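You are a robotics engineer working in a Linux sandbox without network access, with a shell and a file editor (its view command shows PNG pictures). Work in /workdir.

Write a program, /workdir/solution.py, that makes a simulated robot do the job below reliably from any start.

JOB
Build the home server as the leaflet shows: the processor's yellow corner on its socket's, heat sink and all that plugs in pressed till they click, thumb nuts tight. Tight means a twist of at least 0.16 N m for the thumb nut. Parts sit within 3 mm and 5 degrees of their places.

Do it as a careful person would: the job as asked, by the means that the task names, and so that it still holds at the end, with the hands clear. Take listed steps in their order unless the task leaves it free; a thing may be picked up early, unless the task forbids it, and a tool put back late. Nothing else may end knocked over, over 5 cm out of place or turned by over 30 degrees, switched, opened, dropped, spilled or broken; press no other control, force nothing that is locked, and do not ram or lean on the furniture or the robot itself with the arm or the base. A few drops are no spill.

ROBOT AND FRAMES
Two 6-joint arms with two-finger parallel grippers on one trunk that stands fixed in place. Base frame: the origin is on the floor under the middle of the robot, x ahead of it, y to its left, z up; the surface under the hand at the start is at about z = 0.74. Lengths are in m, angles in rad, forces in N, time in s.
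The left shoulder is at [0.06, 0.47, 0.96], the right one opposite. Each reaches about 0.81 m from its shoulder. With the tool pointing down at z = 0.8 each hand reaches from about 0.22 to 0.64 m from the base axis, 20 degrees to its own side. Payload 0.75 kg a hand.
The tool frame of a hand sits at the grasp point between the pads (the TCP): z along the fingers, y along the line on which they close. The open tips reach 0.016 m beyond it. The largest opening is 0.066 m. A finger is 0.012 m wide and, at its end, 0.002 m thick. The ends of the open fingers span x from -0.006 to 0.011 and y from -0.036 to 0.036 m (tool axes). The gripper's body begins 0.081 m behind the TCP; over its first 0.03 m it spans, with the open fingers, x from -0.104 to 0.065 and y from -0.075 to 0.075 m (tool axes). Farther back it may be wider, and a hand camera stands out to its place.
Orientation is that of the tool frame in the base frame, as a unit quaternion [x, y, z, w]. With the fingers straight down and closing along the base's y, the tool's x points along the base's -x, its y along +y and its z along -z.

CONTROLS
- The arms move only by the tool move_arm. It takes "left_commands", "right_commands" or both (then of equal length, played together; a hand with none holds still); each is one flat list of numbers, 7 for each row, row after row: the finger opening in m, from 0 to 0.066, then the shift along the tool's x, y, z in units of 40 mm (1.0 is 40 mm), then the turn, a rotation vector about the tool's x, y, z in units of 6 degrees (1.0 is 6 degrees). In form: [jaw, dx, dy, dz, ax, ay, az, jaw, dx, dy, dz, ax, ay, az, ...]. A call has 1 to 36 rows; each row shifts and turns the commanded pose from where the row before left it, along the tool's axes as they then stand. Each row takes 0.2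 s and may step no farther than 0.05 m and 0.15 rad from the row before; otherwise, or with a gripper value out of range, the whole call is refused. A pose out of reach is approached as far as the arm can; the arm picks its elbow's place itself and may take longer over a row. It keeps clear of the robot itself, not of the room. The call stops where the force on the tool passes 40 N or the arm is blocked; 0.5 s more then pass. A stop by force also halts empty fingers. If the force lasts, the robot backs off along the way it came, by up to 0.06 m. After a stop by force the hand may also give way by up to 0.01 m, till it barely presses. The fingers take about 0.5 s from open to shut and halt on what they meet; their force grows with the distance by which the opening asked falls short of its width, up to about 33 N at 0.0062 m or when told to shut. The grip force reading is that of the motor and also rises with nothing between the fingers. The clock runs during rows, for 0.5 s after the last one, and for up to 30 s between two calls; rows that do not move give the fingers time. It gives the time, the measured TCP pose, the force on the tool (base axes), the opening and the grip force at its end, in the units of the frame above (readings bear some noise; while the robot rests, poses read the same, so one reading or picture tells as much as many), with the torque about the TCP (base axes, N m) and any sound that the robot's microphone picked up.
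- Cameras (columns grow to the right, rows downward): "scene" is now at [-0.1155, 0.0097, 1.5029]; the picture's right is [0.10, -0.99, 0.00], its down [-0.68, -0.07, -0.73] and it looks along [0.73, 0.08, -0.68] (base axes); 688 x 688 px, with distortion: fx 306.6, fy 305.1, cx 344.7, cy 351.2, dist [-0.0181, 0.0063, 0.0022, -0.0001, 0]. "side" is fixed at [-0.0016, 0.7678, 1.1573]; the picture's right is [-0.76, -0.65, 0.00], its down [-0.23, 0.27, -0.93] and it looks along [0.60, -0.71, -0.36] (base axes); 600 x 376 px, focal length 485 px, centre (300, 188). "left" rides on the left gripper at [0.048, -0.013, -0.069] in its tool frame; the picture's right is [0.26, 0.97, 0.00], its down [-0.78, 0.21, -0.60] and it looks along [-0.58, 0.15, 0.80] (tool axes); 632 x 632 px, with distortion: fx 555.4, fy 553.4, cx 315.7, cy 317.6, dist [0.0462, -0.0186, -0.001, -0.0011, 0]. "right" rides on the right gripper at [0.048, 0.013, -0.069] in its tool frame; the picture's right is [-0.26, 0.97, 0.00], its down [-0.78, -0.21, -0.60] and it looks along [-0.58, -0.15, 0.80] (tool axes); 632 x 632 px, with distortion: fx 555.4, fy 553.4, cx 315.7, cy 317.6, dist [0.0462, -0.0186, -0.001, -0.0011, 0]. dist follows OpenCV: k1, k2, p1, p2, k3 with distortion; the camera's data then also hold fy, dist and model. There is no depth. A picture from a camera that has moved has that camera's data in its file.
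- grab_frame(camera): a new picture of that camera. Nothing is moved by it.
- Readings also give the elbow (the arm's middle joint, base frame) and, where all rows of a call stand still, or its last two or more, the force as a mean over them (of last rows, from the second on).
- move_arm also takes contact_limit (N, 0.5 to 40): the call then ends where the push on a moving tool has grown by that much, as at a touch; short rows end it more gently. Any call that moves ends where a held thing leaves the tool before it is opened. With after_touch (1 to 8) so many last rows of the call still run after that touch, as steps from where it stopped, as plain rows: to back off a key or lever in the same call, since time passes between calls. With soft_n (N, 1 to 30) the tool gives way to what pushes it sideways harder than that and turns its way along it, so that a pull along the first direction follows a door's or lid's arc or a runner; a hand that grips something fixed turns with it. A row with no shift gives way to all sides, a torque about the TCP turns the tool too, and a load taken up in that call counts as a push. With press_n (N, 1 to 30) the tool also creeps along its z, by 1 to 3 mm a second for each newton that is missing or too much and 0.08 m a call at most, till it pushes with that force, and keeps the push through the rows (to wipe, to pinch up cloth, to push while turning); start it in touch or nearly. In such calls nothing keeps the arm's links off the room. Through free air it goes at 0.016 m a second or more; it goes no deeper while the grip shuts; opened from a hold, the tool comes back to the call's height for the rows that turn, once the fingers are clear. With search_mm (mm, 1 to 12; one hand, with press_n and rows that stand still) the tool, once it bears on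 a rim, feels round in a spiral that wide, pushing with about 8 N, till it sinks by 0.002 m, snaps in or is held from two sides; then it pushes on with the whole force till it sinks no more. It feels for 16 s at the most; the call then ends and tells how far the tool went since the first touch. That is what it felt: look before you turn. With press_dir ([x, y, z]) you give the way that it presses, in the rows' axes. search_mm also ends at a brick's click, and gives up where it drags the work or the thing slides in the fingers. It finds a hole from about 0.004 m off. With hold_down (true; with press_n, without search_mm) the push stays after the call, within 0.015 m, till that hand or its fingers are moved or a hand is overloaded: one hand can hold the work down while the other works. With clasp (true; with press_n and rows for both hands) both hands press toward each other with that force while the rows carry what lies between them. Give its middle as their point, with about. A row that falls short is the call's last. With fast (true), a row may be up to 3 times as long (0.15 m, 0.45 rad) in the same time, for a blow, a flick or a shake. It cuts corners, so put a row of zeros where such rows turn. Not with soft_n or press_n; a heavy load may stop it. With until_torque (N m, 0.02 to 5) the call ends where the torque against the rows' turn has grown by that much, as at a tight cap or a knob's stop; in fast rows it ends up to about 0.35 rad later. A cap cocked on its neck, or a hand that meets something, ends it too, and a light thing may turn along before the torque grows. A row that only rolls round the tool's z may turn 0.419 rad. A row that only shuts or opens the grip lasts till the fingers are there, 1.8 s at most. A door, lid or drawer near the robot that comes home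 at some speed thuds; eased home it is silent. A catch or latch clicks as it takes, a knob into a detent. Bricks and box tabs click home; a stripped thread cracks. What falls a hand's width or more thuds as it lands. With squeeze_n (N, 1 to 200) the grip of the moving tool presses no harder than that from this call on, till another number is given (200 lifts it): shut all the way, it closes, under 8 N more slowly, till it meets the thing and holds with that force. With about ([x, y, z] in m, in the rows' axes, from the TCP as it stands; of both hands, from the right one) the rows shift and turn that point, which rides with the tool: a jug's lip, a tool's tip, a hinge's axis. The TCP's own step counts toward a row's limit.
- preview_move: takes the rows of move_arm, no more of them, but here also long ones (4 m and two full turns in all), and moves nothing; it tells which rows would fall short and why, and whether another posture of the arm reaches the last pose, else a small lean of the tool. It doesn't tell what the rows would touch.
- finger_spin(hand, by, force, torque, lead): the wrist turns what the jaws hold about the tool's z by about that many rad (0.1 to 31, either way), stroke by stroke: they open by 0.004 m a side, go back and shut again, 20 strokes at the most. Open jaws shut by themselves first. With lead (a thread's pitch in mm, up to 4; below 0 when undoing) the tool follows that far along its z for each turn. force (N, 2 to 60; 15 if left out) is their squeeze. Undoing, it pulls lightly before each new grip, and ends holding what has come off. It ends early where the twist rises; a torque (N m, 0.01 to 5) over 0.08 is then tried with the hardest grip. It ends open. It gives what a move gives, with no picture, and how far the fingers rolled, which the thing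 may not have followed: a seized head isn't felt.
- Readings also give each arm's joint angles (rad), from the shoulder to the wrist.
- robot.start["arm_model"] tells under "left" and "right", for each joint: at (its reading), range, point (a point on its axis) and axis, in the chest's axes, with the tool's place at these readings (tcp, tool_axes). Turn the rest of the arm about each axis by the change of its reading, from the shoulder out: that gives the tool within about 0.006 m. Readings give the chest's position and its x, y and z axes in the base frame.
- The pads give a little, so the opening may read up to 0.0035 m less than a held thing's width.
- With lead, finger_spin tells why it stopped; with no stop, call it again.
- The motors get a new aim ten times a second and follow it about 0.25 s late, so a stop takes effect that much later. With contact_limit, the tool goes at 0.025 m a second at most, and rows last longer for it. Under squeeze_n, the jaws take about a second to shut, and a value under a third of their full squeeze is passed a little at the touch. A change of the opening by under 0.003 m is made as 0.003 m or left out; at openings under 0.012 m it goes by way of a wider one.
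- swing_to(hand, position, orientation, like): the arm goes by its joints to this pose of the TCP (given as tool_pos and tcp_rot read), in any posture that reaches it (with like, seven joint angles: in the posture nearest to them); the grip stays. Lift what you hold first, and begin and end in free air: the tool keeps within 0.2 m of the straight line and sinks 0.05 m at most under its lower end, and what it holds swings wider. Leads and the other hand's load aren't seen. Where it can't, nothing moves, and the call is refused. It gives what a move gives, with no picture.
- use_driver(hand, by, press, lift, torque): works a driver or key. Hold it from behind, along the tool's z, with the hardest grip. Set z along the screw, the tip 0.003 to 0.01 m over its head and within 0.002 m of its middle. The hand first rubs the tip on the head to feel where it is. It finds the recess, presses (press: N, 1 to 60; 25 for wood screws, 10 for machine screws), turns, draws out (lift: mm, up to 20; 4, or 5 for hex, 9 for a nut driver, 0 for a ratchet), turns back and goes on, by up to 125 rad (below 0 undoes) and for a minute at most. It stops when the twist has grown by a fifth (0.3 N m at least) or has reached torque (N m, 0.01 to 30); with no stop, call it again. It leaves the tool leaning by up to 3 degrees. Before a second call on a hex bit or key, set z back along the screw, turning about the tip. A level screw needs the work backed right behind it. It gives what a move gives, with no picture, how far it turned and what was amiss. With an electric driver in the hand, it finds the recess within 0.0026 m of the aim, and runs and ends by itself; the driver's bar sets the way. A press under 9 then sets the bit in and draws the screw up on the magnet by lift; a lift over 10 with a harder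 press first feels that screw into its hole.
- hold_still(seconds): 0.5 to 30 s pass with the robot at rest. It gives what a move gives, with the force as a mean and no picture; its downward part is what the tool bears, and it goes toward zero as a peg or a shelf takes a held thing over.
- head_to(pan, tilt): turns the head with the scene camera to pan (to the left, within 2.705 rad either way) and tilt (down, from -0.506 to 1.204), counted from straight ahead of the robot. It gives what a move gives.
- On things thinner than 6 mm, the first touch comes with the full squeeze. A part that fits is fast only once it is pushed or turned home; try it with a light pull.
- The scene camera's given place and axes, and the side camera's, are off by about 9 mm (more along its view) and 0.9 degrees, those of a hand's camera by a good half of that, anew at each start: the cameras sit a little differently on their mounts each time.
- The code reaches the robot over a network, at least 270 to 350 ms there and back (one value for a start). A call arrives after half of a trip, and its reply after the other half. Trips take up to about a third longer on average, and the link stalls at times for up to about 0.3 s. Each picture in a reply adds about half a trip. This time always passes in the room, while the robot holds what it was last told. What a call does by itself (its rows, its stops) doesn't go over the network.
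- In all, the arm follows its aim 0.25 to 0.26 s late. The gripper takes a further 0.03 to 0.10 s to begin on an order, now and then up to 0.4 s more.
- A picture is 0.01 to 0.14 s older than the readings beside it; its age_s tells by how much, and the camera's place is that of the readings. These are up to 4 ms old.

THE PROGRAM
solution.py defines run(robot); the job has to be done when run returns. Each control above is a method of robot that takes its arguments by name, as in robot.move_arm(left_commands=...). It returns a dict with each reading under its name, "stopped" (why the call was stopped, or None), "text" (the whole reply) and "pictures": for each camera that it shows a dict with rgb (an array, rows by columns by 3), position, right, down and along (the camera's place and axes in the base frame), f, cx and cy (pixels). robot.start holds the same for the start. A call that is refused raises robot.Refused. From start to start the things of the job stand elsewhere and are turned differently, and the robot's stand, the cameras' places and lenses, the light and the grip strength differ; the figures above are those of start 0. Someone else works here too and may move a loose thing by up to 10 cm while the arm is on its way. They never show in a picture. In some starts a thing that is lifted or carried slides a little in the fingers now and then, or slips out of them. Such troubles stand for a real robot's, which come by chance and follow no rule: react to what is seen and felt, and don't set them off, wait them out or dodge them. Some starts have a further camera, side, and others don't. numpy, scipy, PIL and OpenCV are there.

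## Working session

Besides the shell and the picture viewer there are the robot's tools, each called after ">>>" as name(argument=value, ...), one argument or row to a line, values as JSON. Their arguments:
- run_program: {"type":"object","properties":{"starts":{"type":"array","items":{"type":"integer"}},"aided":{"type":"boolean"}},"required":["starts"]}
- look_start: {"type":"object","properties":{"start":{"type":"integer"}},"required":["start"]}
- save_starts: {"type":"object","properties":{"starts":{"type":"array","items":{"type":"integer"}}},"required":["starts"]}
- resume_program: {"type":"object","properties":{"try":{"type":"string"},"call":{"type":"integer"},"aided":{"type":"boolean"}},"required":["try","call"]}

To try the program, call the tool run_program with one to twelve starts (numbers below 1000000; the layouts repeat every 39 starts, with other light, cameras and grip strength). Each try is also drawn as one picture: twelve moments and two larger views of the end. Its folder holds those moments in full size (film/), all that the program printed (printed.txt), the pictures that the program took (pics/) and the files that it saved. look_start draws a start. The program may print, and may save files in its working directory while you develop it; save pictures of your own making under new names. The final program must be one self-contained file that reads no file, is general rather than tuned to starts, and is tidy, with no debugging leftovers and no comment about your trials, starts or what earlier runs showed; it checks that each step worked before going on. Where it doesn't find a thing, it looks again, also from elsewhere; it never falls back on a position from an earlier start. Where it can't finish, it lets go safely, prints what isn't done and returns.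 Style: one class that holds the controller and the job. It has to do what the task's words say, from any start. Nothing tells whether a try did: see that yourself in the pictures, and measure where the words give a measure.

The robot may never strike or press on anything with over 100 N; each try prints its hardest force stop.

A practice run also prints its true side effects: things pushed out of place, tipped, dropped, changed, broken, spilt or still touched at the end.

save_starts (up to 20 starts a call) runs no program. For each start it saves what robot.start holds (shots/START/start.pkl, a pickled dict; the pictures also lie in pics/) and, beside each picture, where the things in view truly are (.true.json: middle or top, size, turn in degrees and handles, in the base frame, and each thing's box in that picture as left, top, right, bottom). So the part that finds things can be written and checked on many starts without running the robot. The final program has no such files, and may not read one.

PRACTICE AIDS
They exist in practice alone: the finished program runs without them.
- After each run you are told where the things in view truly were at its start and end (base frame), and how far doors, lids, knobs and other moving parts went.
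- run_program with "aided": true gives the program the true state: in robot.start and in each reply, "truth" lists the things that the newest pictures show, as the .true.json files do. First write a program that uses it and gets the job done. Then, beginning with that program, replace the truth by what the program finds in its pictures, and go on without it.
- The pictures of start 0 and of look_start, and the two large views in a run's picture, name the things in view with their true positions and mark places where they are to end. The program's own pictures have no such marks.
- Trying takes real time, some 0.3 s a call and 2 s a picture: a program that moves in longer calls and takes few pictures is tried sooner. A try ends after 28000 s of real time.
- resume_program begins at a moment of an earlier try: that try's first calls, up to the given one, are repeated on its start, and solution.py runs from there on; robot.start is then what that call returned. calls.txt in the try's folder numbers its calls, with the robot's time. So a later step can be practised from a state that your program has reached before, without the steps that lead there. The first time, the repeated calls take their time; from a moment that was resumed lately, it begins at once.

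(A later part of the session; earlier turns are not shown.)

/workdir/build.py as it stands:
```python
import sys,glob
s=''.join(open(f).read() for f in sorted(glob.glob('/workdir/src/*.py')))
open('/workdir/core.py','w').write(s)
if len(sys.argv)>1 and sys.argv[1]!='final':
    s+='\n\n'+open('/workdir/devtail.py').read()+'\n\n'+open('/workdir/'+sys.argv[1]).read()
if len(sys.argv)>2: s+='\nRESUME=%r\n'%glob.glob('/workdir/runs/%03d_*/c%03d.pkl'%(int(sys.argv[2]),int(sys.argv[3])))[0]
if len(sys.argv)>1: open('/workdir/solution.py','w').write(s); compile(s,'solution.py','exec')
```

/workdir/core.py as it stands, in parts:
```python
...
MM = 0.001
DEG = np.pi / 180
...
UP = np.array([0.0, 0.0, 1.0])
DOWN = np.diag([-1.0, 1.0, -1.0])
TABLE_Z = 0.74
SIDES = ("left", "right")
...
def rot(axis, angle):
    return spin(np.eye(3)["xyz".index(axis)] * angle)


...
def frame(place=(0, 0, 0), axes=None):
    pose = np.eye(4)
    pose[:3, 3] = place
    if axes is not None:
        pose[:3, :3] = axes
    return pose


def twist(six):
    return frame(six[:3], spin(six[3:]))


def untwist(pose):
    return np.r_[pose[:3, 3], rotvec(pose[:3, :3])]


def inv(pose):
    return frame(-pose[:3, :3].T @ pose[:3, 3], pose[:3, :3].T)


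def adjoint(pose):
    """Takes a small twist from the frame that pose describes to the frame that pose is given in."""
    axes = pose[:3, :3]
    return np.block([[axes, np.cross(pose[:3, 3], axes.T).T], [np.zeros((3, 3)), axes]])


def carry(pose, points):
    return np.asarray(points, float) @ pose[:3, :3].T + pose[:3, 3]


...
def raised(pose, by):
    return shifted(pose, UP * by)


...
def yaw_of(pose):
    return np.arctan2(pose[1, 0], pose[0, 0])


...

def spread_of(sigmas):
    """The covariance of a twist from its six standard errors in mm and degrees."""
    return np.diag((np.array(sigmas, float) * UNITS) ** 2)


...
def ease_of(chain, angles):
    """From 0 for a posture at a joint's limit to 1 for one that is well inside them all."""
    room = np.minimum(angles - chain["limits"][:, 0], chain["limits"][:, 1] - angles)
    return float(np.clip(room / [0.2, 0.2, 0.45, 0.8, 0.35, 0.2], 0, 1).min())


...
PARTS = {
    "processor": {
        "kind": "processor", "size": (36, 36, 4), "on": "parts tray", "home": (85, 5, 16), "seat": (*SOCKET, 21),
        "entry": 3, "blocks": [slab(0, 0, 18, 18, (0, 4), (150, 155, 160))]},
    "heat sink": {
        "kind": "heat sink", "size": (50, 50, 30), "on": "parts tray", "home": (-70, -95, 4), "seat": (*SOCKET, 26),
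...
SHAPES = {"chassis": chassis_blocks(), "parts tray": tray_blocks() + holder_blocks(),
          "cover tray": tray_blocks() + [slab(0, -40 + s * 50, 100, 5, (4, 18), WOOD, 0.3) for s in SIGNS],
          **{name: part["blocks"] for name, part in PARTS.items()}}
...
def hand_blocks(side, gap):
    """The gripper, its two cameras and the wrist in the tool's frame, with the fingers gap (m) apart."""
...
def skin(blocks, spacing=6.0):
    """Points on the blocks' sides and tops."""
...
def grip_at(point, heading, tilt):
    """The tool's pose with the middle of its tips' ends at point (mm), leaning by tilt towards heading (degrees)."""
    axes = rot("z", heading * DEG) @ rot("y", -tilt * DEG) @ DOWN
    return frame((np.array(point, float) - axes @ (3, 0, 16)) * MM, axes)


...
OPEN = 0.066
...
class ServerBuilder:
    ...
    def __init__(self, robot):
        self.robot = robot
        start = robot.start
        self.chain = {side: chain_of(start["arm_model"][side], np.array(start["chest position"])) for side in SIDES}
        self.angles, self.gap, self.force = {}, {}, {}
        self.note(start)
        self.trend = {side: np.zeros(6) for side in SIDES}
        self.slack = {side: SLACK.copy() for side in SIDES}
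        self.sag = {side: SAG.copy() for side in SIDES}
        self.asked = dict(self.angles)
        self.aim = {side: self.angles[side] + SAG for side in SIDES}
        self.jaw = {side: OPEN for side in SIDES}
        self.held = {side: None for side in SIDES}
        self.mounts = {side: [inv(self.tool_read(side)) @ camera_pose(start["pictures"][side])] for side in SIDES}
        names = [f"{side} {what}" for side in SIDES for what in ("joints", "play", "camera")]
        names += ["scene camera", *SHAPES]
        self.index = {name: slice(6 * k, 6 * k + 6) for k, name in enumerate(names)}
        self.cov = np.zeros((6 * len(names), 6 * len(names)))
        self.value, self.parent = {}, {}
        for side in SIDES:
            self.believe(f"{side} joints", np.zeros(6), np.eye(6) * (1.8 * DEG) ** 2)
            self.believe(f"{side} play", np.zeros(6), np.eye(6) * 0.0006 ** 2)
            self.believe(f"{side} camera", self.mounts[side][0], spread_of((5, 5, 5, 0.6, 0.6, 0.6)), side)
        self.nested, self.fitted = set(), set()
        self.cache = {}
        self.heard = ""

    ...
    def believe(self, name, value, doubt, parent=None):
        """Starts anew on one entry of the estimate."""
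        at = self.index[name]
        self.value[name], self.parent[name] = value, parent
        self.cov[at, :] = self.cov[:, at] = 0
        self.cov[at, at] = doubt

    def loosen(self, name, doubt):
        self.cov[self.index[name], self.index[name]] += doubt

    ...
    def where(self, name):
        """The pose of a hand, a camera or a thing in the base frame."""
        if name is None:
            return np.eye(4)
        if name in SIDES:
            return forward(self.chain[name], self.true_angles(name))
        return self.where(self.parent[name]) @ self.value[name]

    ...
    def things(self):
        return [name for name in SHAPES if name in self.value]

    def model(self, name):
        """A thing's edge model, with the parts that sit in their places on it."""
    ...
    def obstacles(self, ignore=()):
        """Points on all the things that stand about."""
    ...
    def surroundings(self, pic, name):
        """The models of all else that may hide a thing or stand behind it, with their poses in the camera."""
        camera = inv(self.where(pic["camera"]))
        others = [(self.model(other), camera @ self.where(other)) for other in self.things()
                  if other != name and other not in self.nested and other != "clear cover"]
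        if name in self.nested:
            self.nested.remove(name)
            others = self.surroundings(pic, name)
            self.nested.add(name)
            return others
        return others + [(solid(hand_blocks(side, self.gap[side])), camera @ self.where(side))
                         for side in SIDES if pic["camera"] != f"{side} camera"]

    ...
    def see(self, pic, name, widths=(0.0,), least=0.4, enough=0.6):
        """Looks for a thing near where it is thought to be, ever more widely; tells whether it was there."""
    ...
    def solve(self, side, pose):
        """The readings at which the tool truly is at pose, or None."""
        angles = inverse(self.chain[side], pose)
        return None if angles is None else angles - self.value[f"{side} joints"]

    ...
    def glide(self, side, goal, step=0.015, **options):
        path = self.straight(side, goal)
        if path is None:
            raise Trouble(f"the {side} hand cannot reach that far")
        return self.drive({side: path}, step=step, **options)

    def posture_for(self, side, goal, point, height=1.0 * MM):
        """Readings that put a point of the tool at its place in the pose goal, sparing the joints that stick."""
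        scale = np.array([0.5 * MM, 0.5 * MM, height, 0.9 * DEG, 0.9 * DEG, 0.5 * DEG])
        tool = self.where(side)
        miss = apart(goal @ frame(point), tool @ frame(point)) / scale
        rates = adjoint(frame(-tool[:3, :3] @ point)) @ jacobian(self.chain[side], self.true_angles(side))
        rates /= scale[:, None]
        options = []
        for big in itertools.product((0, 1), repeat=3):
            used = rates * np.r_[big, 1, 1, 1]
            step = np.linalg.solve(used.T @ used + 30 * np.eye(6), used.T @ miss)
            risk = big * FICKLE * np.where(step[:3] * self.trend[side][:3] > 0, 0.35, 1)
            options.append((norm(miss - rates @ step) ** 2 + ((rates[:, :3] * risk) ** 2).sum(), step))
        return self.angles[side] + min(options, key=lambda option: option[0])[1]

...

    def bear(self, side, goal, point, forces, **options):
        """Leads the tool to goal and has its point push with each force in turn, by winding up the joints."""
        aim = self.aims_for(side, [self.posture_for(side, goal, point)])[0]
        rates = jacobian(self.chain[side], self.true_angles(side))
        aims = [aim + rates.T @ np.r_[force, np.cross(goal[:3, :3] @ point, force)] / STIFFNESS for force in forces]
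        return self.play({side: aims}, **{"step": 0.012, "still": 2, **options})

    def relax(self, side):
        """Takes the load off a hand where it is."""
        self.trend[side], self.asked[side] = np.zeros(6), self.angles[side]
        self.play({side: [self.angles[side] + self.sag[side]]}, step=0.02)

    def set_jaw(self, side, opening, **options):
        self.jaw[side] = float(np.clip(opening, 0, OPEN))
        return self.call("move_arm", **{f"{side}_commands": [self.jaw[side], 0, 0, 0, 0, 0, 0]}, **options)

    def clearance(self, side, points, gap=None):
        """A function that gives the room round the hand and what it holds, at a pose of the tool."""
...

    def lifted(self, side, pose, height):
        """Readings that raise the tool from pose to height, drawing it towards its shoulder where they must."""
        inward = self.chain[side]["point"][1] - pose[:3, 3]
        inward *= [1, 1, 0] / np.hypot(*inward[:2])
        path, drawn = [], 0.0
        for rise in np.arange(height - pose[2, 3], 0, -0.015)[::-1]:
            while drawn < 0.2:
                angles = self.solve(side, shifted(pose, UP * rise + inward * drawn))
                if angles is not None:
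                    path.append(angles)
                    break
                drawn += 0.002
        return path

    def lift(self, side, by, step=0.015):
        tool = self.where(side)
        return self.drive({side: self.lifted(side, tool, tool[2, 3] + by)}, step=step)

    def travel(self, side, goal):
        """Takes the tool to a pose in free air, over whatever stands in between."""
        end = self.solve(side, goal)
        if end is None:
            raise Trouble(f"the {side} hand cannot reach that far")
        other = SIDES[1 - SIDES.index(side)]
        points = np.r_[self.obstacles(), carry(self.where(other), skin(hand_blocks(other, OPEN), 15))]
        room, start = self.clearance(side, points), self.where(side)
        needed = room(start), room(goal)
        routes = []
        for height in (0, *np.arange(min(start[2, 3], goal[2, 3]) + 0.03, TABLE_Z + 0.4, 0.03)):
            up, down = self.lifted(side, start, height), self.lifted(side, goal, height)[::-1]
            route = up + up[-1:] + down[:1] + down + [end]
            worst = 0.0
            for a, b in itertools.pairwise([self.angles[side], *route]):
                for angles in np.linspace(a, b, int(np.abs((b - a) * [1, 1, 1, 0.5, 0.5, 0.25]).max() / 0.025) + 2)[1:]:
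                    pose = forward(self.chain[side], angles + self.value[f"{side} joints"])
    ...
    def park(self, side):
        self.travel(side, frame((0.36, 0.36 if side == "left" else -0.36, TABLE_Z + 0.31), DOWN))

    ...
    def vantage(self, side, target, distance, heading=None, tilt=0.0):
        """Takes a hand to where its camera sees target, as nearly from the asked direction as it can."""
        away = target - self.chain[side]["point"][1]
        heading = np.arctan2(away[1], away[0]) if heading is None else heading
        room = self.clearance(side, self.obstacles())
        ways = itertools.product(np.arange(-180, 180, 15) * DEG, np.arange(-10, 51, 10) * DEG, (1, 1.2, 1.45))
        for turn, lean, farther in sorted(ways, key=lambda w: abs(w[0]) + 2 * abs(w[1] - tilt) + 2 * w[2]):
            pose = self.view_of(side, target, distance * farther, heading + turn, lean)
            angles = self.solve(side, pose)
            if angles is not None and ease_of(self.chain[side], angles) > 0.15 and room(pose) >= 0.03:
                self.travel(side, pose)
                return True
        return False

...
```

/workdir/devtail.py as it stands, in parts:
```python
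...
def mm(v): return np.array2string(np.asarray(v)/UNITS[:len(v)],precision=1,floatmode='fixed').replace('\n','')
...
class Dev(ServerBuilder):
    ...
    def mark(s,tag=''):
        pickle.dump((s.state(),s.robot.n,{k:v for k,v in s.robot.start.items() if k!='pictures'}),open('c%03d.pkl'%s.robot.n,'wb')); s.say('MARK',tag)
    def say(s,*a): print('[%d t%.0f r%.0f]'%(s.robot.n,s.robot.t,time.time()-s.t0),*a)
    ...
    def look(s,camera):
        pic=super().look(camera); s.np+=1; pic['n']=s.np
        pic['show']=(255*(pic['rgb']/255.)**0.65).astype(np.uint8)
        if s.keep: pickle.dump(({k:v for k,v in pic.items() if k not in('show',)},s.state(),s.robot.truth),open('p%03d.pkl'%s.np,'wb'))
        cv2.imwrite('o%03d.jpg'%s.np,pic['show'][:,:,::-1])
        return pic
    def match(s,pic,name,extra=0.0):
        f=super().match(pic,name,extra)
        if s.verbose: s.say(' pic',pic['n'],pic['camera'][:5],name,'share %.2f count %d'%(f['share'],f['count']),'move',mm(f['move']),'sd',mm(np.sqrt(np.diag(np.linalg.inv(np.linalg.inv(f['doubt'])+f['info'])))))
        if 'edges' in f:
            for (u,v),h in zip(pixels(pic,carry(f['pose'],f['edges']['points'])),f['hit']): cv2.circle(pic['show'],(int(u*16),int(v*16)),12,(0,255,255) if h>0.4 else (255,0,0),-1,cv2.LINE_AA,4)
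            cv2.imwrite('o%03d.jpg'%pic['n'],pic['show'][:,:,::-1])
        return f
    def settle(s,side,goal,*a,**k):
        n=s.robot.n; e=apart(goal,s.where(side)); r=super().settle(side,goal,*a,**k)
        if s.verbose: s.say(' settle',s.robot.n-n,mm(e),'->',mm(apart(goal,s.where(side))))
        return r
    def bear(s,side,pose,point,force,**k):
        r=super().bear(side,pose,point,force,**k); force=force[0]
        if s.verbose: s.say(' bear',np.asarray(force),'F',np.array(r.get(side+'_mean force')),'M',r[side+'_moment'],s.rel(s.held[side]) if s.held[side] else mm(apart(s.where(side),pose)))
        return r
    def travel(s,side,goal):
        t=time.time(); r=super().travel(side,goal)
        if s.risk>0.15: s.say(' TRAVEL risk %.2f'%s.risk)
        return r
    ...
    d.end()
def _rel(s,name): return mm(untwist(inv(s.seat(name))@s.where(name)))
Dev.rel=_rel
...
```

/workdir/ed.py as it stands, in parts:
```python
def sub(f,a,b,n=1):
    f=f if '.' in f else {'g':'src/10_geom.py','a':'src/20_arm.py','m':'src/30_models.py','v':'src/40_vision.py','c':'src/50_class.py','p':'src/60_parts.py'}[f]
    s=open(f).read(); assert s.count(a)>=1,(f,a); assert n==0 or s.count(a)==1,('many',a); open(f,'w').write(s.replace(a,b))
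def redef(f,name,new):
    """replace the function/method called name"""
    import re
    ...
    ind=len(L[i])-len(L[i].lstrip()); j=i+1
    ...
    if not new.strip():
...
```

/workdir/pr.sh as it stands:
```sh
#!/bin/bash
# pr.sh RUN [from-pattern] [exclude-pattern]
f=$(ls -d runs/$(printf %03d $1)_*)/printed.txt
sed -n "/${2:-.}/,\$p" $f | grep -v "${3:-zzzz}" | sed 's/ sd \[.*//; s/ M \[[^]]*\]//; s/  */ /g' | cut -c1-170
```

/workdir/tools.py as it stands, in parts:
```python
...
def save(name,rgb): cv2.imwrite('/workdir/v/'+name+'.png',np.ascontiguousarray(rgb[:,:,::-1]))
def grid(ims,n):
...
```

```bash
cd /workdir; python3 - <<'E'
from ed import *
redef('m','grips_of','''
def grips_of(name):
    """The ways to hold a part: the tool's pose in its frame, the width between the pads, and a cost."""
    kind, (across, long, tall) = PARTS[name]["kind"], PARTS[name]["size"]
    grips = []
    if kind == "card":
        depth = 17 if tall < 40 else 22
        for heading, tilt, along in itertools.product((90, -90), range(0, 41, 8), (-12, -6, 0, 6, 12)):
            ahead = along + np.sign(heading) * depth / 2 * np.tan(tilt * DEG)
            grips.append((grip_at((0, ahead, tall - depth), heading, tilt), across, tilt / 60 + abs(along) / 50))
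    elif kind == "tube":
        for tilt in range(0, 61, 6):
            ahead = 9 * np.sin(tilt * DEG) + 4 * (tilt > 0)
            grips.append((grip_at((ahead, 0, tall - 25 + tilt / 8), 0, tilt), across, tilt / 120))
    elif kind == "cover":
        grips = [(grip_at((8 * np.tan(tilt * DEG), 0, 8), 0, tilt), 12.8, tilt / 60) for tilt in range(0, 37, 6)]
    elif kind == "nut":
        grips = [(frame((0, 0, 0.0185), DOWN), across, 0)]
    else:
        low = {"processor": 0.0, "heat sink": 12, "stick": 24}[kind]
        for heading, tilt in itertools.product((0, 90, 180, 270), range(0, 25, 6)):
            width = across if heading % 180 else long
            grips.append((grip_at((0, 0, low + 4 * np.sin(tilt * DEG)), heading, tilt), width, tilt / 60))
    return [(pose, width * MM, cost) for pose, width, cost in grips]


def turns_of(name):
    """The turns about its upright axis that leave a part the same."""
    count = {"tube": 24, "nut": 12, "cover": 2}.get(PARTS[name]["kind"], 1)
    return [frame(axes=rot("z", 2 * np.pi * k / count)) for k in range(count)]
''')
E
cat > src/60_parts.py <<'E'

    # ------------------------------------------------------------ taking and fitting a part

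    def seat(self, name):
        return self.where("chassis") @ frame(np.array(PARTS[name]["seat"]) * MM)

    def merit(self, side, poses, room):
        """How well the tool can pass through these poses; below 0 if it cannot."""
        postures = [self.solve(side, pose) for pose in poses]
        if any(angles is None for angles in postures):
            return -9.0
        ease = min(ease_of(self.chain[side], angles) for angles in postures)
        twisted = max(0.1 * abs(angles[3]) + 0.02 * abs(angles[5]) for angles in postures)
        space = min(room(pose) for pose in poses)
        return min(ease, 0.7) - twisted + min(space, 0.012) / 0.012 if space > 0.002 else space / 0.004 - 1.5

    def choose_grip(self, side, name, place):
        """The best grip for taking a part to place: its merit, the grip, its width, and the place, turned to suit."""
        kind, entry = PARTS[name]["kind"], PARTS[name]["entry"] * MM
        points = self.obstacles(ignore=(name,))
        if kind == "processor":
            points = points[points[:, 2] > TABLE_Z + 0.027]
        rises = (0.04 * (kind == "tube"), entry / 2, entry + 0.012)
        start, options = self.where(name), []
        for grip, width, cost in grips_of(name):
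            room = self.clearance(side, points, width + 0.009)
            taking = [(self.merit(side, (pose, raised(pose, 0.03), pose @ frame((0, 0, -0.04))), room), turn)
                      for turn in turns_of(name) for pose in [start @ turn @ grip]]
            putting = [(self.merit(side, [raised(place @ turn @ grip, rise) for rise in rises], room), turn)
                       for turn in turns_of(name)]
            (take, first), (put, second) = (max(ways, key=lambda way: way[0]) for ways in (taking, putting))
            options.append((min(take, put) + 0.2 * max(take, put) - cost, min(take, put),
                            first @ grip, width, place @ second @ inv(first)))
        return max(options, key=lambda option: option[0])[1:]

    def pick(self, side, name, grip, width):
        self.jaw[side] = width + 0.012
        support = self.parent[name]
        for back in (0.06, 0.05, 0.04):
            standoff = self.where(name) @ grip @ frame((0, 0, -back))
            if self.solve(side, standoff) is not None:
                break
        self.travel(side, standoff)
        pic = self.look(side)
        self.see(pic, support, [spread_of((1.5, 1.5, 0, 0, 0, 0.4))])
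        self.see(pic, name, [spread_of((s, s, 0, 0, 0, s)) for s in (0.3, 3)])
        goal = self.where(name) @ grip
        self.settle(side, goal @ frame((0, 0, -0.032)), within=2 * MM, height=4 * MM)
        fine = PARTS[name]["kind"] in ("processor", "nut")
        self.glide(side, raised(goal, fine * 0.003))
        self.settle(side, goal, within=1.5 * MM, height=0.7 * MM if fine else 2 * MM)
        self.set_jaw(side, 0)
        self.take(side, name, grip)
        self.lift(side, 0.028, step=0.008)

    def take(self, side, name, grip):
        """Notes a part as held: the pads centre and square it, but leave it free to slide between them."""
        error = untwist(inv(self.where(side)) @ self.where(name) @ grip) * [1, 0, 1, 0, 1, 0]
        self.believe(name, twist(error) @ inv(grip), 0, side)
        self.loosen(name, self.play_in_hand(name, (0.7, 0.3, 0.7, 0.4, 0.6, 0.6)))
        self.nested.discard(name)
        self.held[side] = name

    def play_in_hand(self, name, sigmas):
        to_part = adjoint(inv(self.value[name]))
        return to_part @ spread_of(sigmas) @ to_part.T

    def goal_of(self, name):
        return self.where("chassis") @ self.bound[name]

    def tool_for(self, name, rise):
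        """The tool's pose that has the held part this high over its goal."""
        return raised(self.goal_of(name), rise) @ inv(self.value[name])

    def rise_of(self, name):
        return self.where(name)[2, 3] - self.goal_of(name)[2, 3]

    def watch(self, side):
        """Takes an idle hand to where it is out of the way and sees the chassis from its side."""
        chassis = self.where("chassis")
        heading = yaw_of(chassis) + (0 if side == "left" else np.pi)
        self.vantage(side, chassis[:3, 3] + 0.06 * UP, 0.42, heading, 30 * DEG)

    def line_up(self, side, name):
        entry, point = PARTS[name]["entry"] * MM, self.value[name][:3, 3]
        slides = [self.play_in_hand(name, (s, 0.05, s, 0.05, s, 0.05)) for s in (0.2, 3)]
        from_aside = PARTS[name]["kind"] in ("card", "tube", "cover")
        for rise in (0.006, 0.004):
            pic = self.look(side)
            self.see(pic, "chassis")
            if from_aside:
                pic = self.look(other(side))
                self.see(pic, "chassis")
            self.see(pic, name, slides, enough=1)
            self.settle(side, self.tool_for(name, entry + rise), point, within=rise / 4, height=2.5 * MM)

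    def push(self, side, name, force, wiggle=0.0, by=0.002):
        """Pushes a held part down its way, with a circling side force of wiggle (N) to free it."""
        forces = [np.array([wiggle * np.cos(a), wiggle * np.sin(a), -force]) for a in np.arange(9) * np.pi / 2]
        self.bear(side, self.tool_for(name, self.rise_of(name) - by), self.value[name][:3, 3],
                  (forces if wiggle else []) + [-force * UP], guided=True)

    def enter(self, side, name):
        entry = PARTS[name]["entry"] * MM
        self.bear(side, self.tool_for(name, entry - 0.004), self.value[name][:3, 3], [0 * UP], step=0.004)
        for force, wiggle in ((4, 0), (4, 2)):
            if self.rise_of(name) < max(entry - 0.003, 0.002):
                return True
            self.push(side, name, force, wiggle)
        return self.rise_of(name) < max(entry - 0.003, 0.002)

    def press_home(self, side, name):
        """Pushes a held part straight down, ever harder, till it clicks."""
        self.heard = ""
        for _ in range(4):
            if self.rise_of(name) > 0.009:
                self.push(side, name, 3, by=min(self.rise_of(name) - 0.004, 0.015))
        for force, wiggle in ((10, 0), (18, 0), (25, 0), (25, 3), (31, 0)):
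            self.push(side, name, force, wiggle)
            if "snap" in self.heard:
                return True
        return False

    def let_go(self, side, name, width):
        self.relax(side)
        self.set_jaw(side, width + 0.008)
        self.held[side] = None
        self.believe(name, self.bound[name], spread_of((1, 1, 2, 1, 1, 1)), "chassis")
        self.lift(side, 0.035)
E
python3 - <<'E'
from ed import *
sub('g','''def spread_of(''','''def other(side):
    return SIDES[1 - SIDES.index(side)]


def spread_of(''')
sub('c','''        other = SIDES[1 - SIDES.index(side)]
        points = np.r_[self.obstacles(), carry(self.where(other), skin(hand_blocks(other, OPEN), 15))]
        room, start = self.clearance(side, points), self.where(side)
''','''        room, start = self.clearance(side, self.in_way_of(side)), self.where(side)
''')
sub('c','''    def lifted(self''','''    def in_way_of(self, side):
        """Points on all that a hand must keep clear of: the things, the other hand and its load."""
        blocks, load = hand_blocks(other(side), max(self.gap[other(side)], 0.02)), self.held[other(side)]
        clouds = [self.obstacles(), carry(self.where(other(side)), skin(blocks, 15))]
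        return np.concatenate(clouds + ([carry(self.where(load), skin(SHAPES[load]))] if load else []))

    def lifted(self''')
sub('c','room = self.clearance(side, self.obstacles())','room = self.clearance(side, self.in_way_of(side))')
sub('c','''        others = [(self.model(other), camera @ self.where(other)) for other in self.things()
                  if other != name and other not in self.nested and other != "clear cover"]''','''        others = [(self.model(thing), camera @ self.where(thing)) for thing in self.things()
                  if thing not in (name, "clear cover") and thing not in self.nested]''')
sub('c','''        self.cache = {}
''','''        self.cache, self.bound = {}, {}
''')
sub('c','''    def posture_for(self, side, goal, point, height=1.0 * MM):''','''    def posture_for(self, side, goal, point, height=1.0 * MM, lean=0.9 * DEG):''')
sub('c','0.9 * DEG, 0.9 * DEG, 0.5 * DEG])','lean, lean, 0.5 * DEG])')
sub('c','''    def bear(self, side, goal, point, forces, **options):''','''    def bear(self, side, goal, point, forces, guided=False, **options):''')
sub('c','''[self.posture_for(side, goal, point)])[0]''','''[self.posture_for(side, goal, point, *(2 * MM, 0.2 * DEG)[:2 * guided])])[0]''')
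sub('devtail.py',"def _rel(s,name): return mm(untwist(inv(s.seat(name))@s.where(name)))","def _rel(s,name): return mm(untwist(inv(s.seat(name))@s.where(name)@inv(frame(axes=s.bound[name][:3,:3]))))")
E
cat > e5.py <<'E'
def experiment(d):
    if 'RESUME' not in globals(): d.warm()
    side='right'
    for k in (0,2,1,3):
        name='spacer tube %d'%(k+1)
        if name in d.fitted: continue
        d.mark(name)
        m,grip,w,place=d.choose_grip(side,name,d.seat(name)); d.say('==',name,'merit %.2f'%m,'grip',mm(grip[:3,3]),'tilt %.0f'%(np.arccos(-grip[2,2])/DEG))
        d.bound[name]=inv(d.where('chassis'))@place
        if m<-5: continue
        d.pick(side,name,grip,w); d.st(side,'picked')
        if d.gap[side]<0.001: break
        d.travel(side,d.tool_for(name,PARTS[name]['entry']*MM+0.014))
        y=d.where(side)[:3,1]; y=y*np.sign(-y[1])
        print(d.vantage('left',d.where(name)[:3,3]+UP*0.01,0.25,np.arctan2(y[1],y[0]),40*DEG))
        for k in range(3):
            d.line_up(side,name); d.st(side,'lined',name); d.tr(name)
            if d.enter(side,name): break
            d.say('NOT IN'); d.glide(side,d.tool_for(name,PARTS[name]['entry']*MM+0.012))
        else: break
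        p=d.look('left'); d.see(p,'chassis'); d.match(p,name,d.play_in_hand(name,(1,.3,1,.3,1,.3)))
        d.glide(side,d.tool_for(name,0.02),step=0.01); d.st(side,'down',name)
        d.let_go(side,name,w); d.st(side,'left',name)
        p=d.look('left'); d.see(p,'chassis'); d.match(p,name)
        d.tr(name)
        d.fitted.add(name); d.nested.add(name); d.park('left')
    d.mark('done')
E
python3 build.py e5.py
```

```text
(no output)
```

>>> run_program(
  starts=[35],
  aided=true,
)

```text
start 35: the program ran to its end; ended at 343 s after 160 calls; force stops 0; side effects: none; picture: runs/018_start35/film.png
truly, at the start (base frame, m): server chassis middle [0.404, -0.019, 0.81], turned -89.0 degrees; processor middle [0.4, 0.17, 0.758], turned -90.0 degrees; spacer tube middle [0.505, -0.212, 0.803], turned -90.0 degrees; spacer tube middle [0.505, -0.272, 0.803], turned -90.0 degrees; spacer tube middle [0.505, -0.332, 0.803], turned -90.0 degrees; spacer tube middle [0.506, -0.392, 0.803], turned -90.0 degrees; clear cover middle [0.357, -0.302, 0.771], turned -90.0 degrees; heat sink middle [0.3, 0.325, 0.759], turned -90.0 degrees; memory module middle [0.4, 0.35, 0.762], turned -90.0 degrees; memory module middle [0.4, 0.31, 0.762], turned -90.0 degrees; boot stick middle [0.495, 0.17, 0.765], turned -90.0 degrees; network card middle [0.4, 0.27, 0.775], turned -90.0 degrees; controller card middle [0.4, 0.23, 0.777], turned -90.0 degrees; red drive middle [0.495, 0.27, 0.797], turned -90.0 degrees; yellow drive middle [0.495, 0.35, 0.797], turned -90.0 degrees; blue drive middle [0.495, 0.23, 0.797], turned -90.0 degrees
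truly, at the end (base frame, m): server chassis middle [0.404, -0.019, 0.81], turned -89.0 degrees; processor middle [0.4, 0.17, 0.758], turned -90.0 degrees; spacer tube middle [0.484, 0.084, 0.807], turned 1.0 degrees; spacer tube middle [0.488, -0.12, 0.807], turned -107.0 degrees; spacer tube middle [0.321, 0.081, 0.807], turned -76.0 degrees; spacer tube middle [0.324, -0.122, 0.807], turned -18.0 degrees; clear cover middle [0.357, -0.302, 0.771], turned -90.0 degrees; heat sink middle [0.3, 0.325, 0.759], turned -90.0 degrees; memory module middle [0.4, 0.35, 0.762], turned -90.0 degrees; memory module middle [0.4, 0.31, 0.762], turned -90.0 degrees; boot stick middle [0.495, 0.17, 0.765], turned -90.0 degrees; network card middle [0.4, 0.27, 0.775], turned -90.0 degrees; controller card middle [0.4, 0.23, 0.777], turned -90.0 degrees; red drive middle [0.495, 0.27, 0.797], turned -90.0 degrees; yellow drive middle [0.495, 0.35, 0.797], turned -90.0 degrees; blue drive middle [0.495, 0.23, 0.797], turned -90.0 degrees
cer tube 4 share 0.77 count 51 move [-0.8  0.4  1.4  0.3  0.1 -0.1] sd [0.2 1.2 0.5 0.7 0.2 0.8]
[145 t312 r189]  pic 41 left  spacer tube 4 share 0.79 count 51 move [-0.5  3.3  2.7  0.2  0.4 -0.7] sd [0.2 1.0 0.3 0.8 0.2 0.8]
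[147 t317 r191]  settle 2 [-1.2  0.1 -7.2 -0.8  0.3  0.2] -> [-1.7 -0.7 -1.4  0.1 -0.3 -0.3]
[148 t317 r192]  pic 42 right chassis share 0.75 count 447 move [ 0.2 -0.0 -0.3 -0.0 -0.0 -0.0] sd [0.1 0.1 0.2 0.1 0.1 0.0]
[149 t317 r193]  pic 43 left  chassis share 0.57 count 8 move [-0.3 -0.7 -0.5 -0.1  0.1 -0.1] sd [0.5 0.4 0.4 0.1 0.1 0.1]
[149 t317 r193]  pic 43 left  spacer tube 4 share 0.84 count 54 move [-0.6  0.2  0.5  0.1  0.0 -0.1] sd [0.2 1.2 0.5 0.7 0.2 0.8]
[149 t317 r193]  pic 43 left  spacer tube 4 share 0.84 count 55 move [-0.3  2.3  1.5  0.4  0.1 -1.4] sd [0.2 0.9 0.3 0.8 0.2 0.8]
[152 t323 r196]  settle 3 [-0.9  0.0 -3.6  0.2 -0.5 -0.3] -> [-1.4 -1.1 -1.7  0.4 -0.6 -0.3]
[152 t323 r196] lined F [ 3.7  5.  -2.1] gap 13.4 [ -0.2   0.1 137.8  -0.6  -0.3   0.3]
   truth spacer tube [0.484, 0.084, 0.807] 1.0 0 in chassis [-101.6   81.8   67.0]
   truth spacer tube [0.488, -0.12, 0.807] -107.0 0 in chassis [102.5  82.2  67.0]
   truth spacer tube [0.321, 0.081, 0.807] -76.0 0 in chassis [-101.4  -81.2   67.0]
   truth spacer tube [0.325, -0.121, 0.945] -16.0 1 in chassis [100.6 -80.8 205.0]
[153 t326 r197]  bear [0. 0. 0.] F [-6.2 -8.8 -2.5] M [0.06, -0.04, 0.04] [  1.0  -0.6 127.8  -1.4  -1.3   0.3]
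[154 t326 r198]  pic 44 left  chassis share 0.58 count 4 move [-0.1 -0.8 -0.2 -0.1  0.0 -0.1] sd [0.7 0.5 0.6 0.1 0.1 0.1]
[154 t326 r199]  pic 44 left  spacer tube 4 share 0.88 count 55 move [-0.7  0.4  1.0  0.6 -0.0  0.8] sd [0.2 0.8 0.3 0.7 0.2 0.9]
[155 t331 r202] down F [3.9 3.7 4.4] gap 13.4 [ 1.1 -0.4 19.9  0.0  0.1 -0.1]
[158 t337 r205] left F [ 0.5  0.8 -5.2] gap 22.4 [ 0.0 -0.0  0.0  0.0  0.0 -0.0]
[159 t337 r206]  pic 45 left  chassis share 0.46 count 3 move [ 0.2  0.0  0.3  0.0 -0.0  0.0] sd [0.5 0.5 0.4 0.1 0.1 0.1]
[159 t337 r206]  pic 45 left  spacer tube 4 share 0.86 count 56 move [-0.6  1.0  2.4 -1.0  0.3 -0.1] sd [0.7 1.1 0.9 0.8 0.4 1.0]
   truth spacer tube [0.484, 0.084, 0.807] 1.0 0 in chassis [-101.6   81.8   67.0]
   truth spacer tube [0.488, -0.12, 0.807] -107.0 0 in chassis [102.5  82.2  67.0]
   truth spacer tube [0.321, 0.081, 0.807] -76.0 0 in chassis [-101.4  -81.2   67.0]
   truth spacer tube [0.324, -0.122, 0.807] -18.0 0 in chassis [101.6 -81.8  67.0]
[160 t343 r208] MARK done
[160 t343 r208] end
```

```bash
cd /workdir; ./pr.sh 18 'MARK' 'settle 0\|settle 1\|chassis share 0.[5-9]' | head -100
```

```text
[30 t75 r36] MARK spacer tube 1
[30 t75 r37] == spacer tube 1 merit 1.46 grip [ 0.0 0.1 111.6] tilt 54
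[32 t80 r39] pic 10 right cover tray share 0.90 count 82 move [-0.9 -0.6 -0.6 0.3 0.1 0.3]
[32 t80 r39] pic 10 right spacer tube 1 share 0.93 count 72 move [-0.1 -0.3 0.1 0.0 0.0 0.1]
[34 t84 r41] settle 2 [ 22.9 -4.1 -12.8 0.0 -1.3 -0.0] -> [-0.8 -1.0 1.0 -0.9 0.6 -0.1]
[37 t89 r44] picked F [-1. 0.3 -7.5] gap 13.2 
True
[41 t102 r53] pic 11 right chassis share 0.00 count 0 move [0.0 0.0 0.0 0.0 0.0 0.0]
[42 t102 r54] pic 12 left spacer tube 1 share 0.97 count 60 move [ 0.4 0.6 1.1 0.3 -0.2 0.0]
[42 t102 r54] pic 12 left spacer tube 1 share 0.97 count 61 move [ 2.7 0.3 -0.2 0.2 -0.9 0.2]
[46 t110 r57] settle 4 [ 0.5 5.0 -0.5 1.3 -0.7 0.1] -> [ 0.0 1.0 1.2 -0.7 0.0 0.0]
[47 t110 r59] pic 13 right chassis share 0.00 count 0 move [0.0 0.0 0.0 0.0 0.0 0.0]
[48 t110 r60] pic 14 left spacer tube 1 share 0.96 count 60 move [ 0.1 -0.3 0.1 -0.0 -0.0 -0.0]
[48 t110 r60] pic 14 left spacer tube 1 share 0.95 count 59 move [-2.0 0.0 1.3 0.1 0.6 0.1]
[50 t115 r62] settle 2 [ 0.5 2.1 -0.6 -0.6 -0.1 -0.1] -> [ 0.2 1.6 -1.5 -0.6 0.1 -0.0]
[50 t115 r62] lined F [ 3.6 2.9 -4.8] gap 13.2 [ 0.4 -0.1 137.5 0.1 0.6 0.0]
 truth spacer tube [0.485, 0.082, 0.943] 1.0 1 in chassis [-99.6 82.8 203.0]
 truth spacer tube [0.505, -0.272, 0.803] -90.0 0 in chassis [254.7 96.6 63.0]
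 truth spacer tube [0.505, -0.332, 0.803] -90.0 0 in chassis [314.7 95.5 63.0]
 truth spacer tube [0.506, -0.392, 0.803] -90.0 0 in chassis [374.7 95.5 63.0]
[51 t117 r63] bear [0. 0. 0.] F [14.7 15.3 0.6] [ -1.3 0.3 132.4 0.3 1.2 -0.0]
[52 t118 r64] bear [-0. -0. -4.] F [-14.2 -13.8 -1.6] [ 2.9 -2.5 115.9 -1.1 -0.9 0.6]
[53 t118 r65] pic 15 left spacer tube 1 share 0.92 count 57 move [ 1.8 2.6 -0.3 2.1 -1.1 -0.1]
[54 t124 r69] down F [2.8 1.9 2.9] gap 13.2 [-1.0 -1.0 17.4 -0.1 0.1 0.3]
[57 t130 r71] left F [ 0.8 -0.7 -5.7] gap 22.2 [ 0.0 -0.0 0.0 -0.0 -0.0 0.0]
[58 t130 r72] pic 16 left spacer tube 1 share 0.83 count 63 move [ 1.2 -0.5 1.0 -0.4 -0.8 0.7]
 truth spacer tube [0.484, 0.084, 0.807] 1.0 0 in chassis [-101.6 81.8 67.0]
 truth spacer tube [0.505, -0.272, 0.803] -90.0 0 in chassis [254.7 96.6 63.0]
 truth spacer tube [0.505, -0.332, 0.803] -90.0 0 in chassis [314.7 95.5 63.0]
 truth spacer tube [0.506, -0.392, 0.803] -90.0 0 in chassis [374.7 95.5 63.0]
[59 t134 r73] MARK spacer tube 3
[59 t134 r74] == spacer tube 3 merit 1.43 grip [ -2.8 2.8 111.8] tilt 24
[61 t140 r77] pic 17 right cover tray share 0.72 count 103 move [-1.7 2.0 0.0 0.2 0.1 -0.3]
[61 t140 r77] pic 17 right spacer tube 3 share 0.71 count 59 move [ 0.1 0.0 0.1 0.0 0.0 -0.0]
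[63 t144 r79] settle 2 [ 6.3 10.1 -31.2 0.1 0.4 -0.2] -> [-0.8 -1.5 1.0 -0.0 0.4 -0.0]
[67 t152 r82] picked F [ 2.4 -0.1 -6.3] gap 13.1 
[70 t168 r91] TRAVEL risk 0.25
True
[72 t168 r93] pic 19 left spacer tube 3 share 0.95 count 53 move [-0.5 1.2 1.0 0.2 -0.1 -0.1]
[72 t168 r93] pic 19 left spacer tube 3 share 0.96 count 52 move [-1.1 0.4 1.6 -0.3 0.3 -0.6]
[75 t172 r96] pic 21 left spacer tube 3 share 0.95 count 53 move [ 0.0 0.1 0.3 0.0 -0.0 0.0]
[75 t172 r97] pic 21 left spacer tube 3 share 0.95 count 52 move [-0.5 -0.6 1.0 -0.1 0.1 -0.1]
[77 t176 r98] settle 2 [ 1.1 0.8 -2.9 0.2 0.6 0.1] -> [ 0.9 0.1 2.3 -0.0 0.6 0.2]
[77 t176 r98] lined F [ 8.2 17.1 1.2] gap 13.1 [ 0.3 0.3 133.6 0.6 0.0 -0.2]
 truth spacer tube [0.484, 0.084, 0.807] 1.0 0 in chassis [-101.6 81.8 67.0]
 truth spacer tube [0.505, -0.272, 0.803] -90.0 0 in chassis [254.7 96.6 63.0]
 truth spacer tube [0.321, 0.081, 0.94] -75.0 1 in chassis [-101.4 -81.2 200.0]
 truth spacer tube [0.506, -0.392, 0.803] -90.0 0 in chassis [374.7 95.5 63.0]
[78 t178 r99] bear [0. 0. 0.] F [ 8.1 17.4 3.6] [ -1.1 0.2 131.3 0.7 0.3 -0.3]
[79 t180 r100] bear [-0. -0. -4.] F [ 4.4 12.2 1.3] [ 1.9 -1.5 127.4 -0.4 0.0 0.0]
[80 t180 r101] pic 22 left spacer tube 3 share 0.90 count 47 move [-1.5 0.9 0.1 1.0 1.0 0.4]
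[81 t186 r104] down F [1. 0.8 4.2] gap 13.1 [-0.2 -0.4 17.7 -0.4 0.0 0.2]
[84 t190 r107] left F [ 0.8 3.7 -4.7] gap 22.1 [ 0.0 0.0 -0.0 -0.0 -0.0 -0.0]
[85 t190 r108] pic 23 left spacer tube 3 share 0.63 count 41 move [ 0.6 0.4 -0.0 0.0 0.1 -0.5]
 truth spacer tube [0.484, 0.084, 0.807] 1.0 0 in chassis [-101.6 81.8 67.0]
 truth spacer tube [0.505, -0.272, 0.803] -90.0 0 in chassis [254.7 96.6 63.0]
 truth spacer tube [0.321, 0.081, 0.807] -76.0 0 in chassis [-101.4 -81.2 67.0]
 truth spacer tube [0.506, -0.392, 0.803] -90.0 0 in chassis [374.7 95.5 63.0]
[86 t195 r109] MARK spacer tube 2
[86 t195 r110] == spacer tube 2 merit 1.46 grip [ -2.7 4.7 110.8] tilt 12
[88 t202 r113] pic 24 right cover tray share 0.73 count 51 move [ 0.0 0.1 0.6 0.1 0.0 -0.1]
[88 t202 r113] pic 24 right spacer tube 2 share 0.69 count 45 move [ 0.2 -0.2 1.2 0.4 0.0 -0.2]
[92 t210 r116] picked F [ 0.4 -1. -7.1] gap 13.8 
True
[95 t221 r123] pic 25 right chassis share 0.00 count 0 move [0.0 0.0 0.0 0.0 0.0 0.0]
[96 t221 r125] pic 26 left spacer tube 2 share 0.98 count 64 move [ 0.2 -1.3 0.3 -0.5 -0.2 -0.1]
[96 t221 r125] pic 26 left spacer tube 2 share 0.98 count 64 move [ 0.2 -1.3 0.2 -0.8 0.1 0.3]
[100 t228 r128] settle 4 [ 0.4 -1.5 -5.5 -0.1 -0.6 -0.1] -> [ 0.1 1.0 -1.1 0.3 0.2 0.1]
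[101 t228 r129] pic 27 right chassis share 0.00 count 0 move [0.0 0.0 0.0 0.0 0.0 0.0]
[102 t228 r130] pic 28 left spacer tube 2 share 0.99 count 49 move [-0.4 0.5 0.2 0.1 0.0 0.0]
[102 t228 r130] pic 28 left spacer tube 2 share 0.99 count 48 move [-1.2 -0.0 0.8 -0.0 0.1 -0.5]
[104 t233 r132] settle 2 [-0.5 1.1 -3.3 0.3 0.3 0.2] -> [ 0.4 -0.2 2.0 0.1 0.1 -0.1]
[104 t233 r132] lined F [13.7 12.9 3.3] gap 13.7 [ 0.1 -0.3 134.0 0.1 -0.1 0.1]
 truth spacer tube [0.484, 0.084, 0.807] 1.0 0 in chassis [-101.6 81.8 67.0]
 truth spacer tube [0.489, -0.121, 0.94] -118.0 0 in chassis [103.5 83.2 200.0]
 truth spacer tube [0.321, 0.081, 0.807] -76.0 0 in chassis [-101.4 -81.2 67.0]
 truth spacer tube [0.506, -0.392, 0.803] -90.0 0 in chassis [374.7 95.5 63.0]
[105 t235 r133] bear [0. 0. 0.] F [14. 12.5 6.1] [ -0.6 0.6 133.0 0.3 0.1 0.2]
[106 t236 r134] bear [-0. -0. -4.] F [4.6 3.8 3.3] [ 0.9 -1.7 133.0 -0.0 0.1 -0.2]
[107 t240 r137] bear [ 2. 0. -4.] F [-3.9 -3.4 -1.5] [ 1.3 -1.6 132.4 -0.1 0.3 -0.2]
[107 t240 r137] NOT IN
[109 t242 r138] pic 29 right chassis share 0.00 count 0 move [0.0 0.0 0.0 0.0 0.0 0.0]
[110 t242 r139] pic 30 left spacer tube 2 share 0.98 count 49 move [-0.4 0.1 -0.3 0.1 0.1 -0.0]
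[110 t242 r140] pic 30 left spacer tube 2 share 0.99 count 50 move [ 0.2 0.6 -0.8 0.3 0.0 -0.5]
[112 t246 r141] settle 2 [-2.0 -0.4 -4.1 -0.3 0.2 0.2] -> [-0.5 -1.2 -0.1 0.2 -0.8 -0.2]
[113 t246 r142] pic 31 right chassis share 0.00 count 0 move [0.0 0.0 0.0 0.0 0.0 0.0]
[114 t246 r143] pic 32 left spacer tube 2 share 0.99 count 49 move [-0.4 0.3 -0.1 0.1 0.1 0.0]
[114 t246 r144] pic 32 left spacer tube 2 share 0.99 count 49 move [-1.1 -0.2 0.4 0.2 0.0 0.1]
[114 t246 r144] lined F [-9.7 -8.9 -3.8] gap 13.4 [ -0.6 -0.3 138.2 -0.6 -0.1 0.1]
 truth spacer tube [0.484, 0.084, 0.807] 1.0 0 in chassis [-101.6 81.8 67.0]
 truth spacer tube [0.49, -0.119, 0.945] -110.0 1 in chassis [101.5 84.2 205.0]
 truth spacer tube [0.321, 0.081, 0.807] -76.0 0 in chassis [-101.4 -81.2 67.0]
 truth spacer tube [0.506, -0.392, 0.803] -90.0 0 in chassis [374.7 95.5 63.0]
[115 t249 r145] bear [0. 0. 0.] F [-14.2 -12.3 -4.9] [ 0.5 -1.4 128.2 -1.4 -0.9 0.1]
[116 t249 r146] pic 33 left spacer tube 2 share 0.94 count 48 move [-0.6 -0.1 0.2 -0.3 0.4 -0.2]
[117 t255 r150] down F [2.4 2.4 4.5] gap 13.3 [ 0.1 -1.9 21.5 -0.2 -0.1 0.0]
[120 t260 r152] left F [ 2.3 3.6 -5.3] gap 22.3 [ 0.0 0.0 0.0 -0.0 -0.0 -0.0]
[121 t260 r153] pic 34 left spacer tube 2 share 0.75 count 54 move [ 1.6 -0.1 0.9 0.6 -0.7 0.6]
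 truth spacer tube [0.484, 0.084, 0.807] 1.0 0 in chassis [-101.6 81.8 67.0]
 truth spacer tube [0.488, -0.12, 0.807] -107.0 0 in chassis [102.5 82.2 67.0]
```

```bash
cd /workdir; python3 -c "
from tools import *
ims=[cv2.imread('runs/018_start35/o%03d.jpg'%n)[:,:,::-1] for n in (10,14,21,28,42,43)]
save('a',grid(ims,3))"
```

```text
(no output)
```

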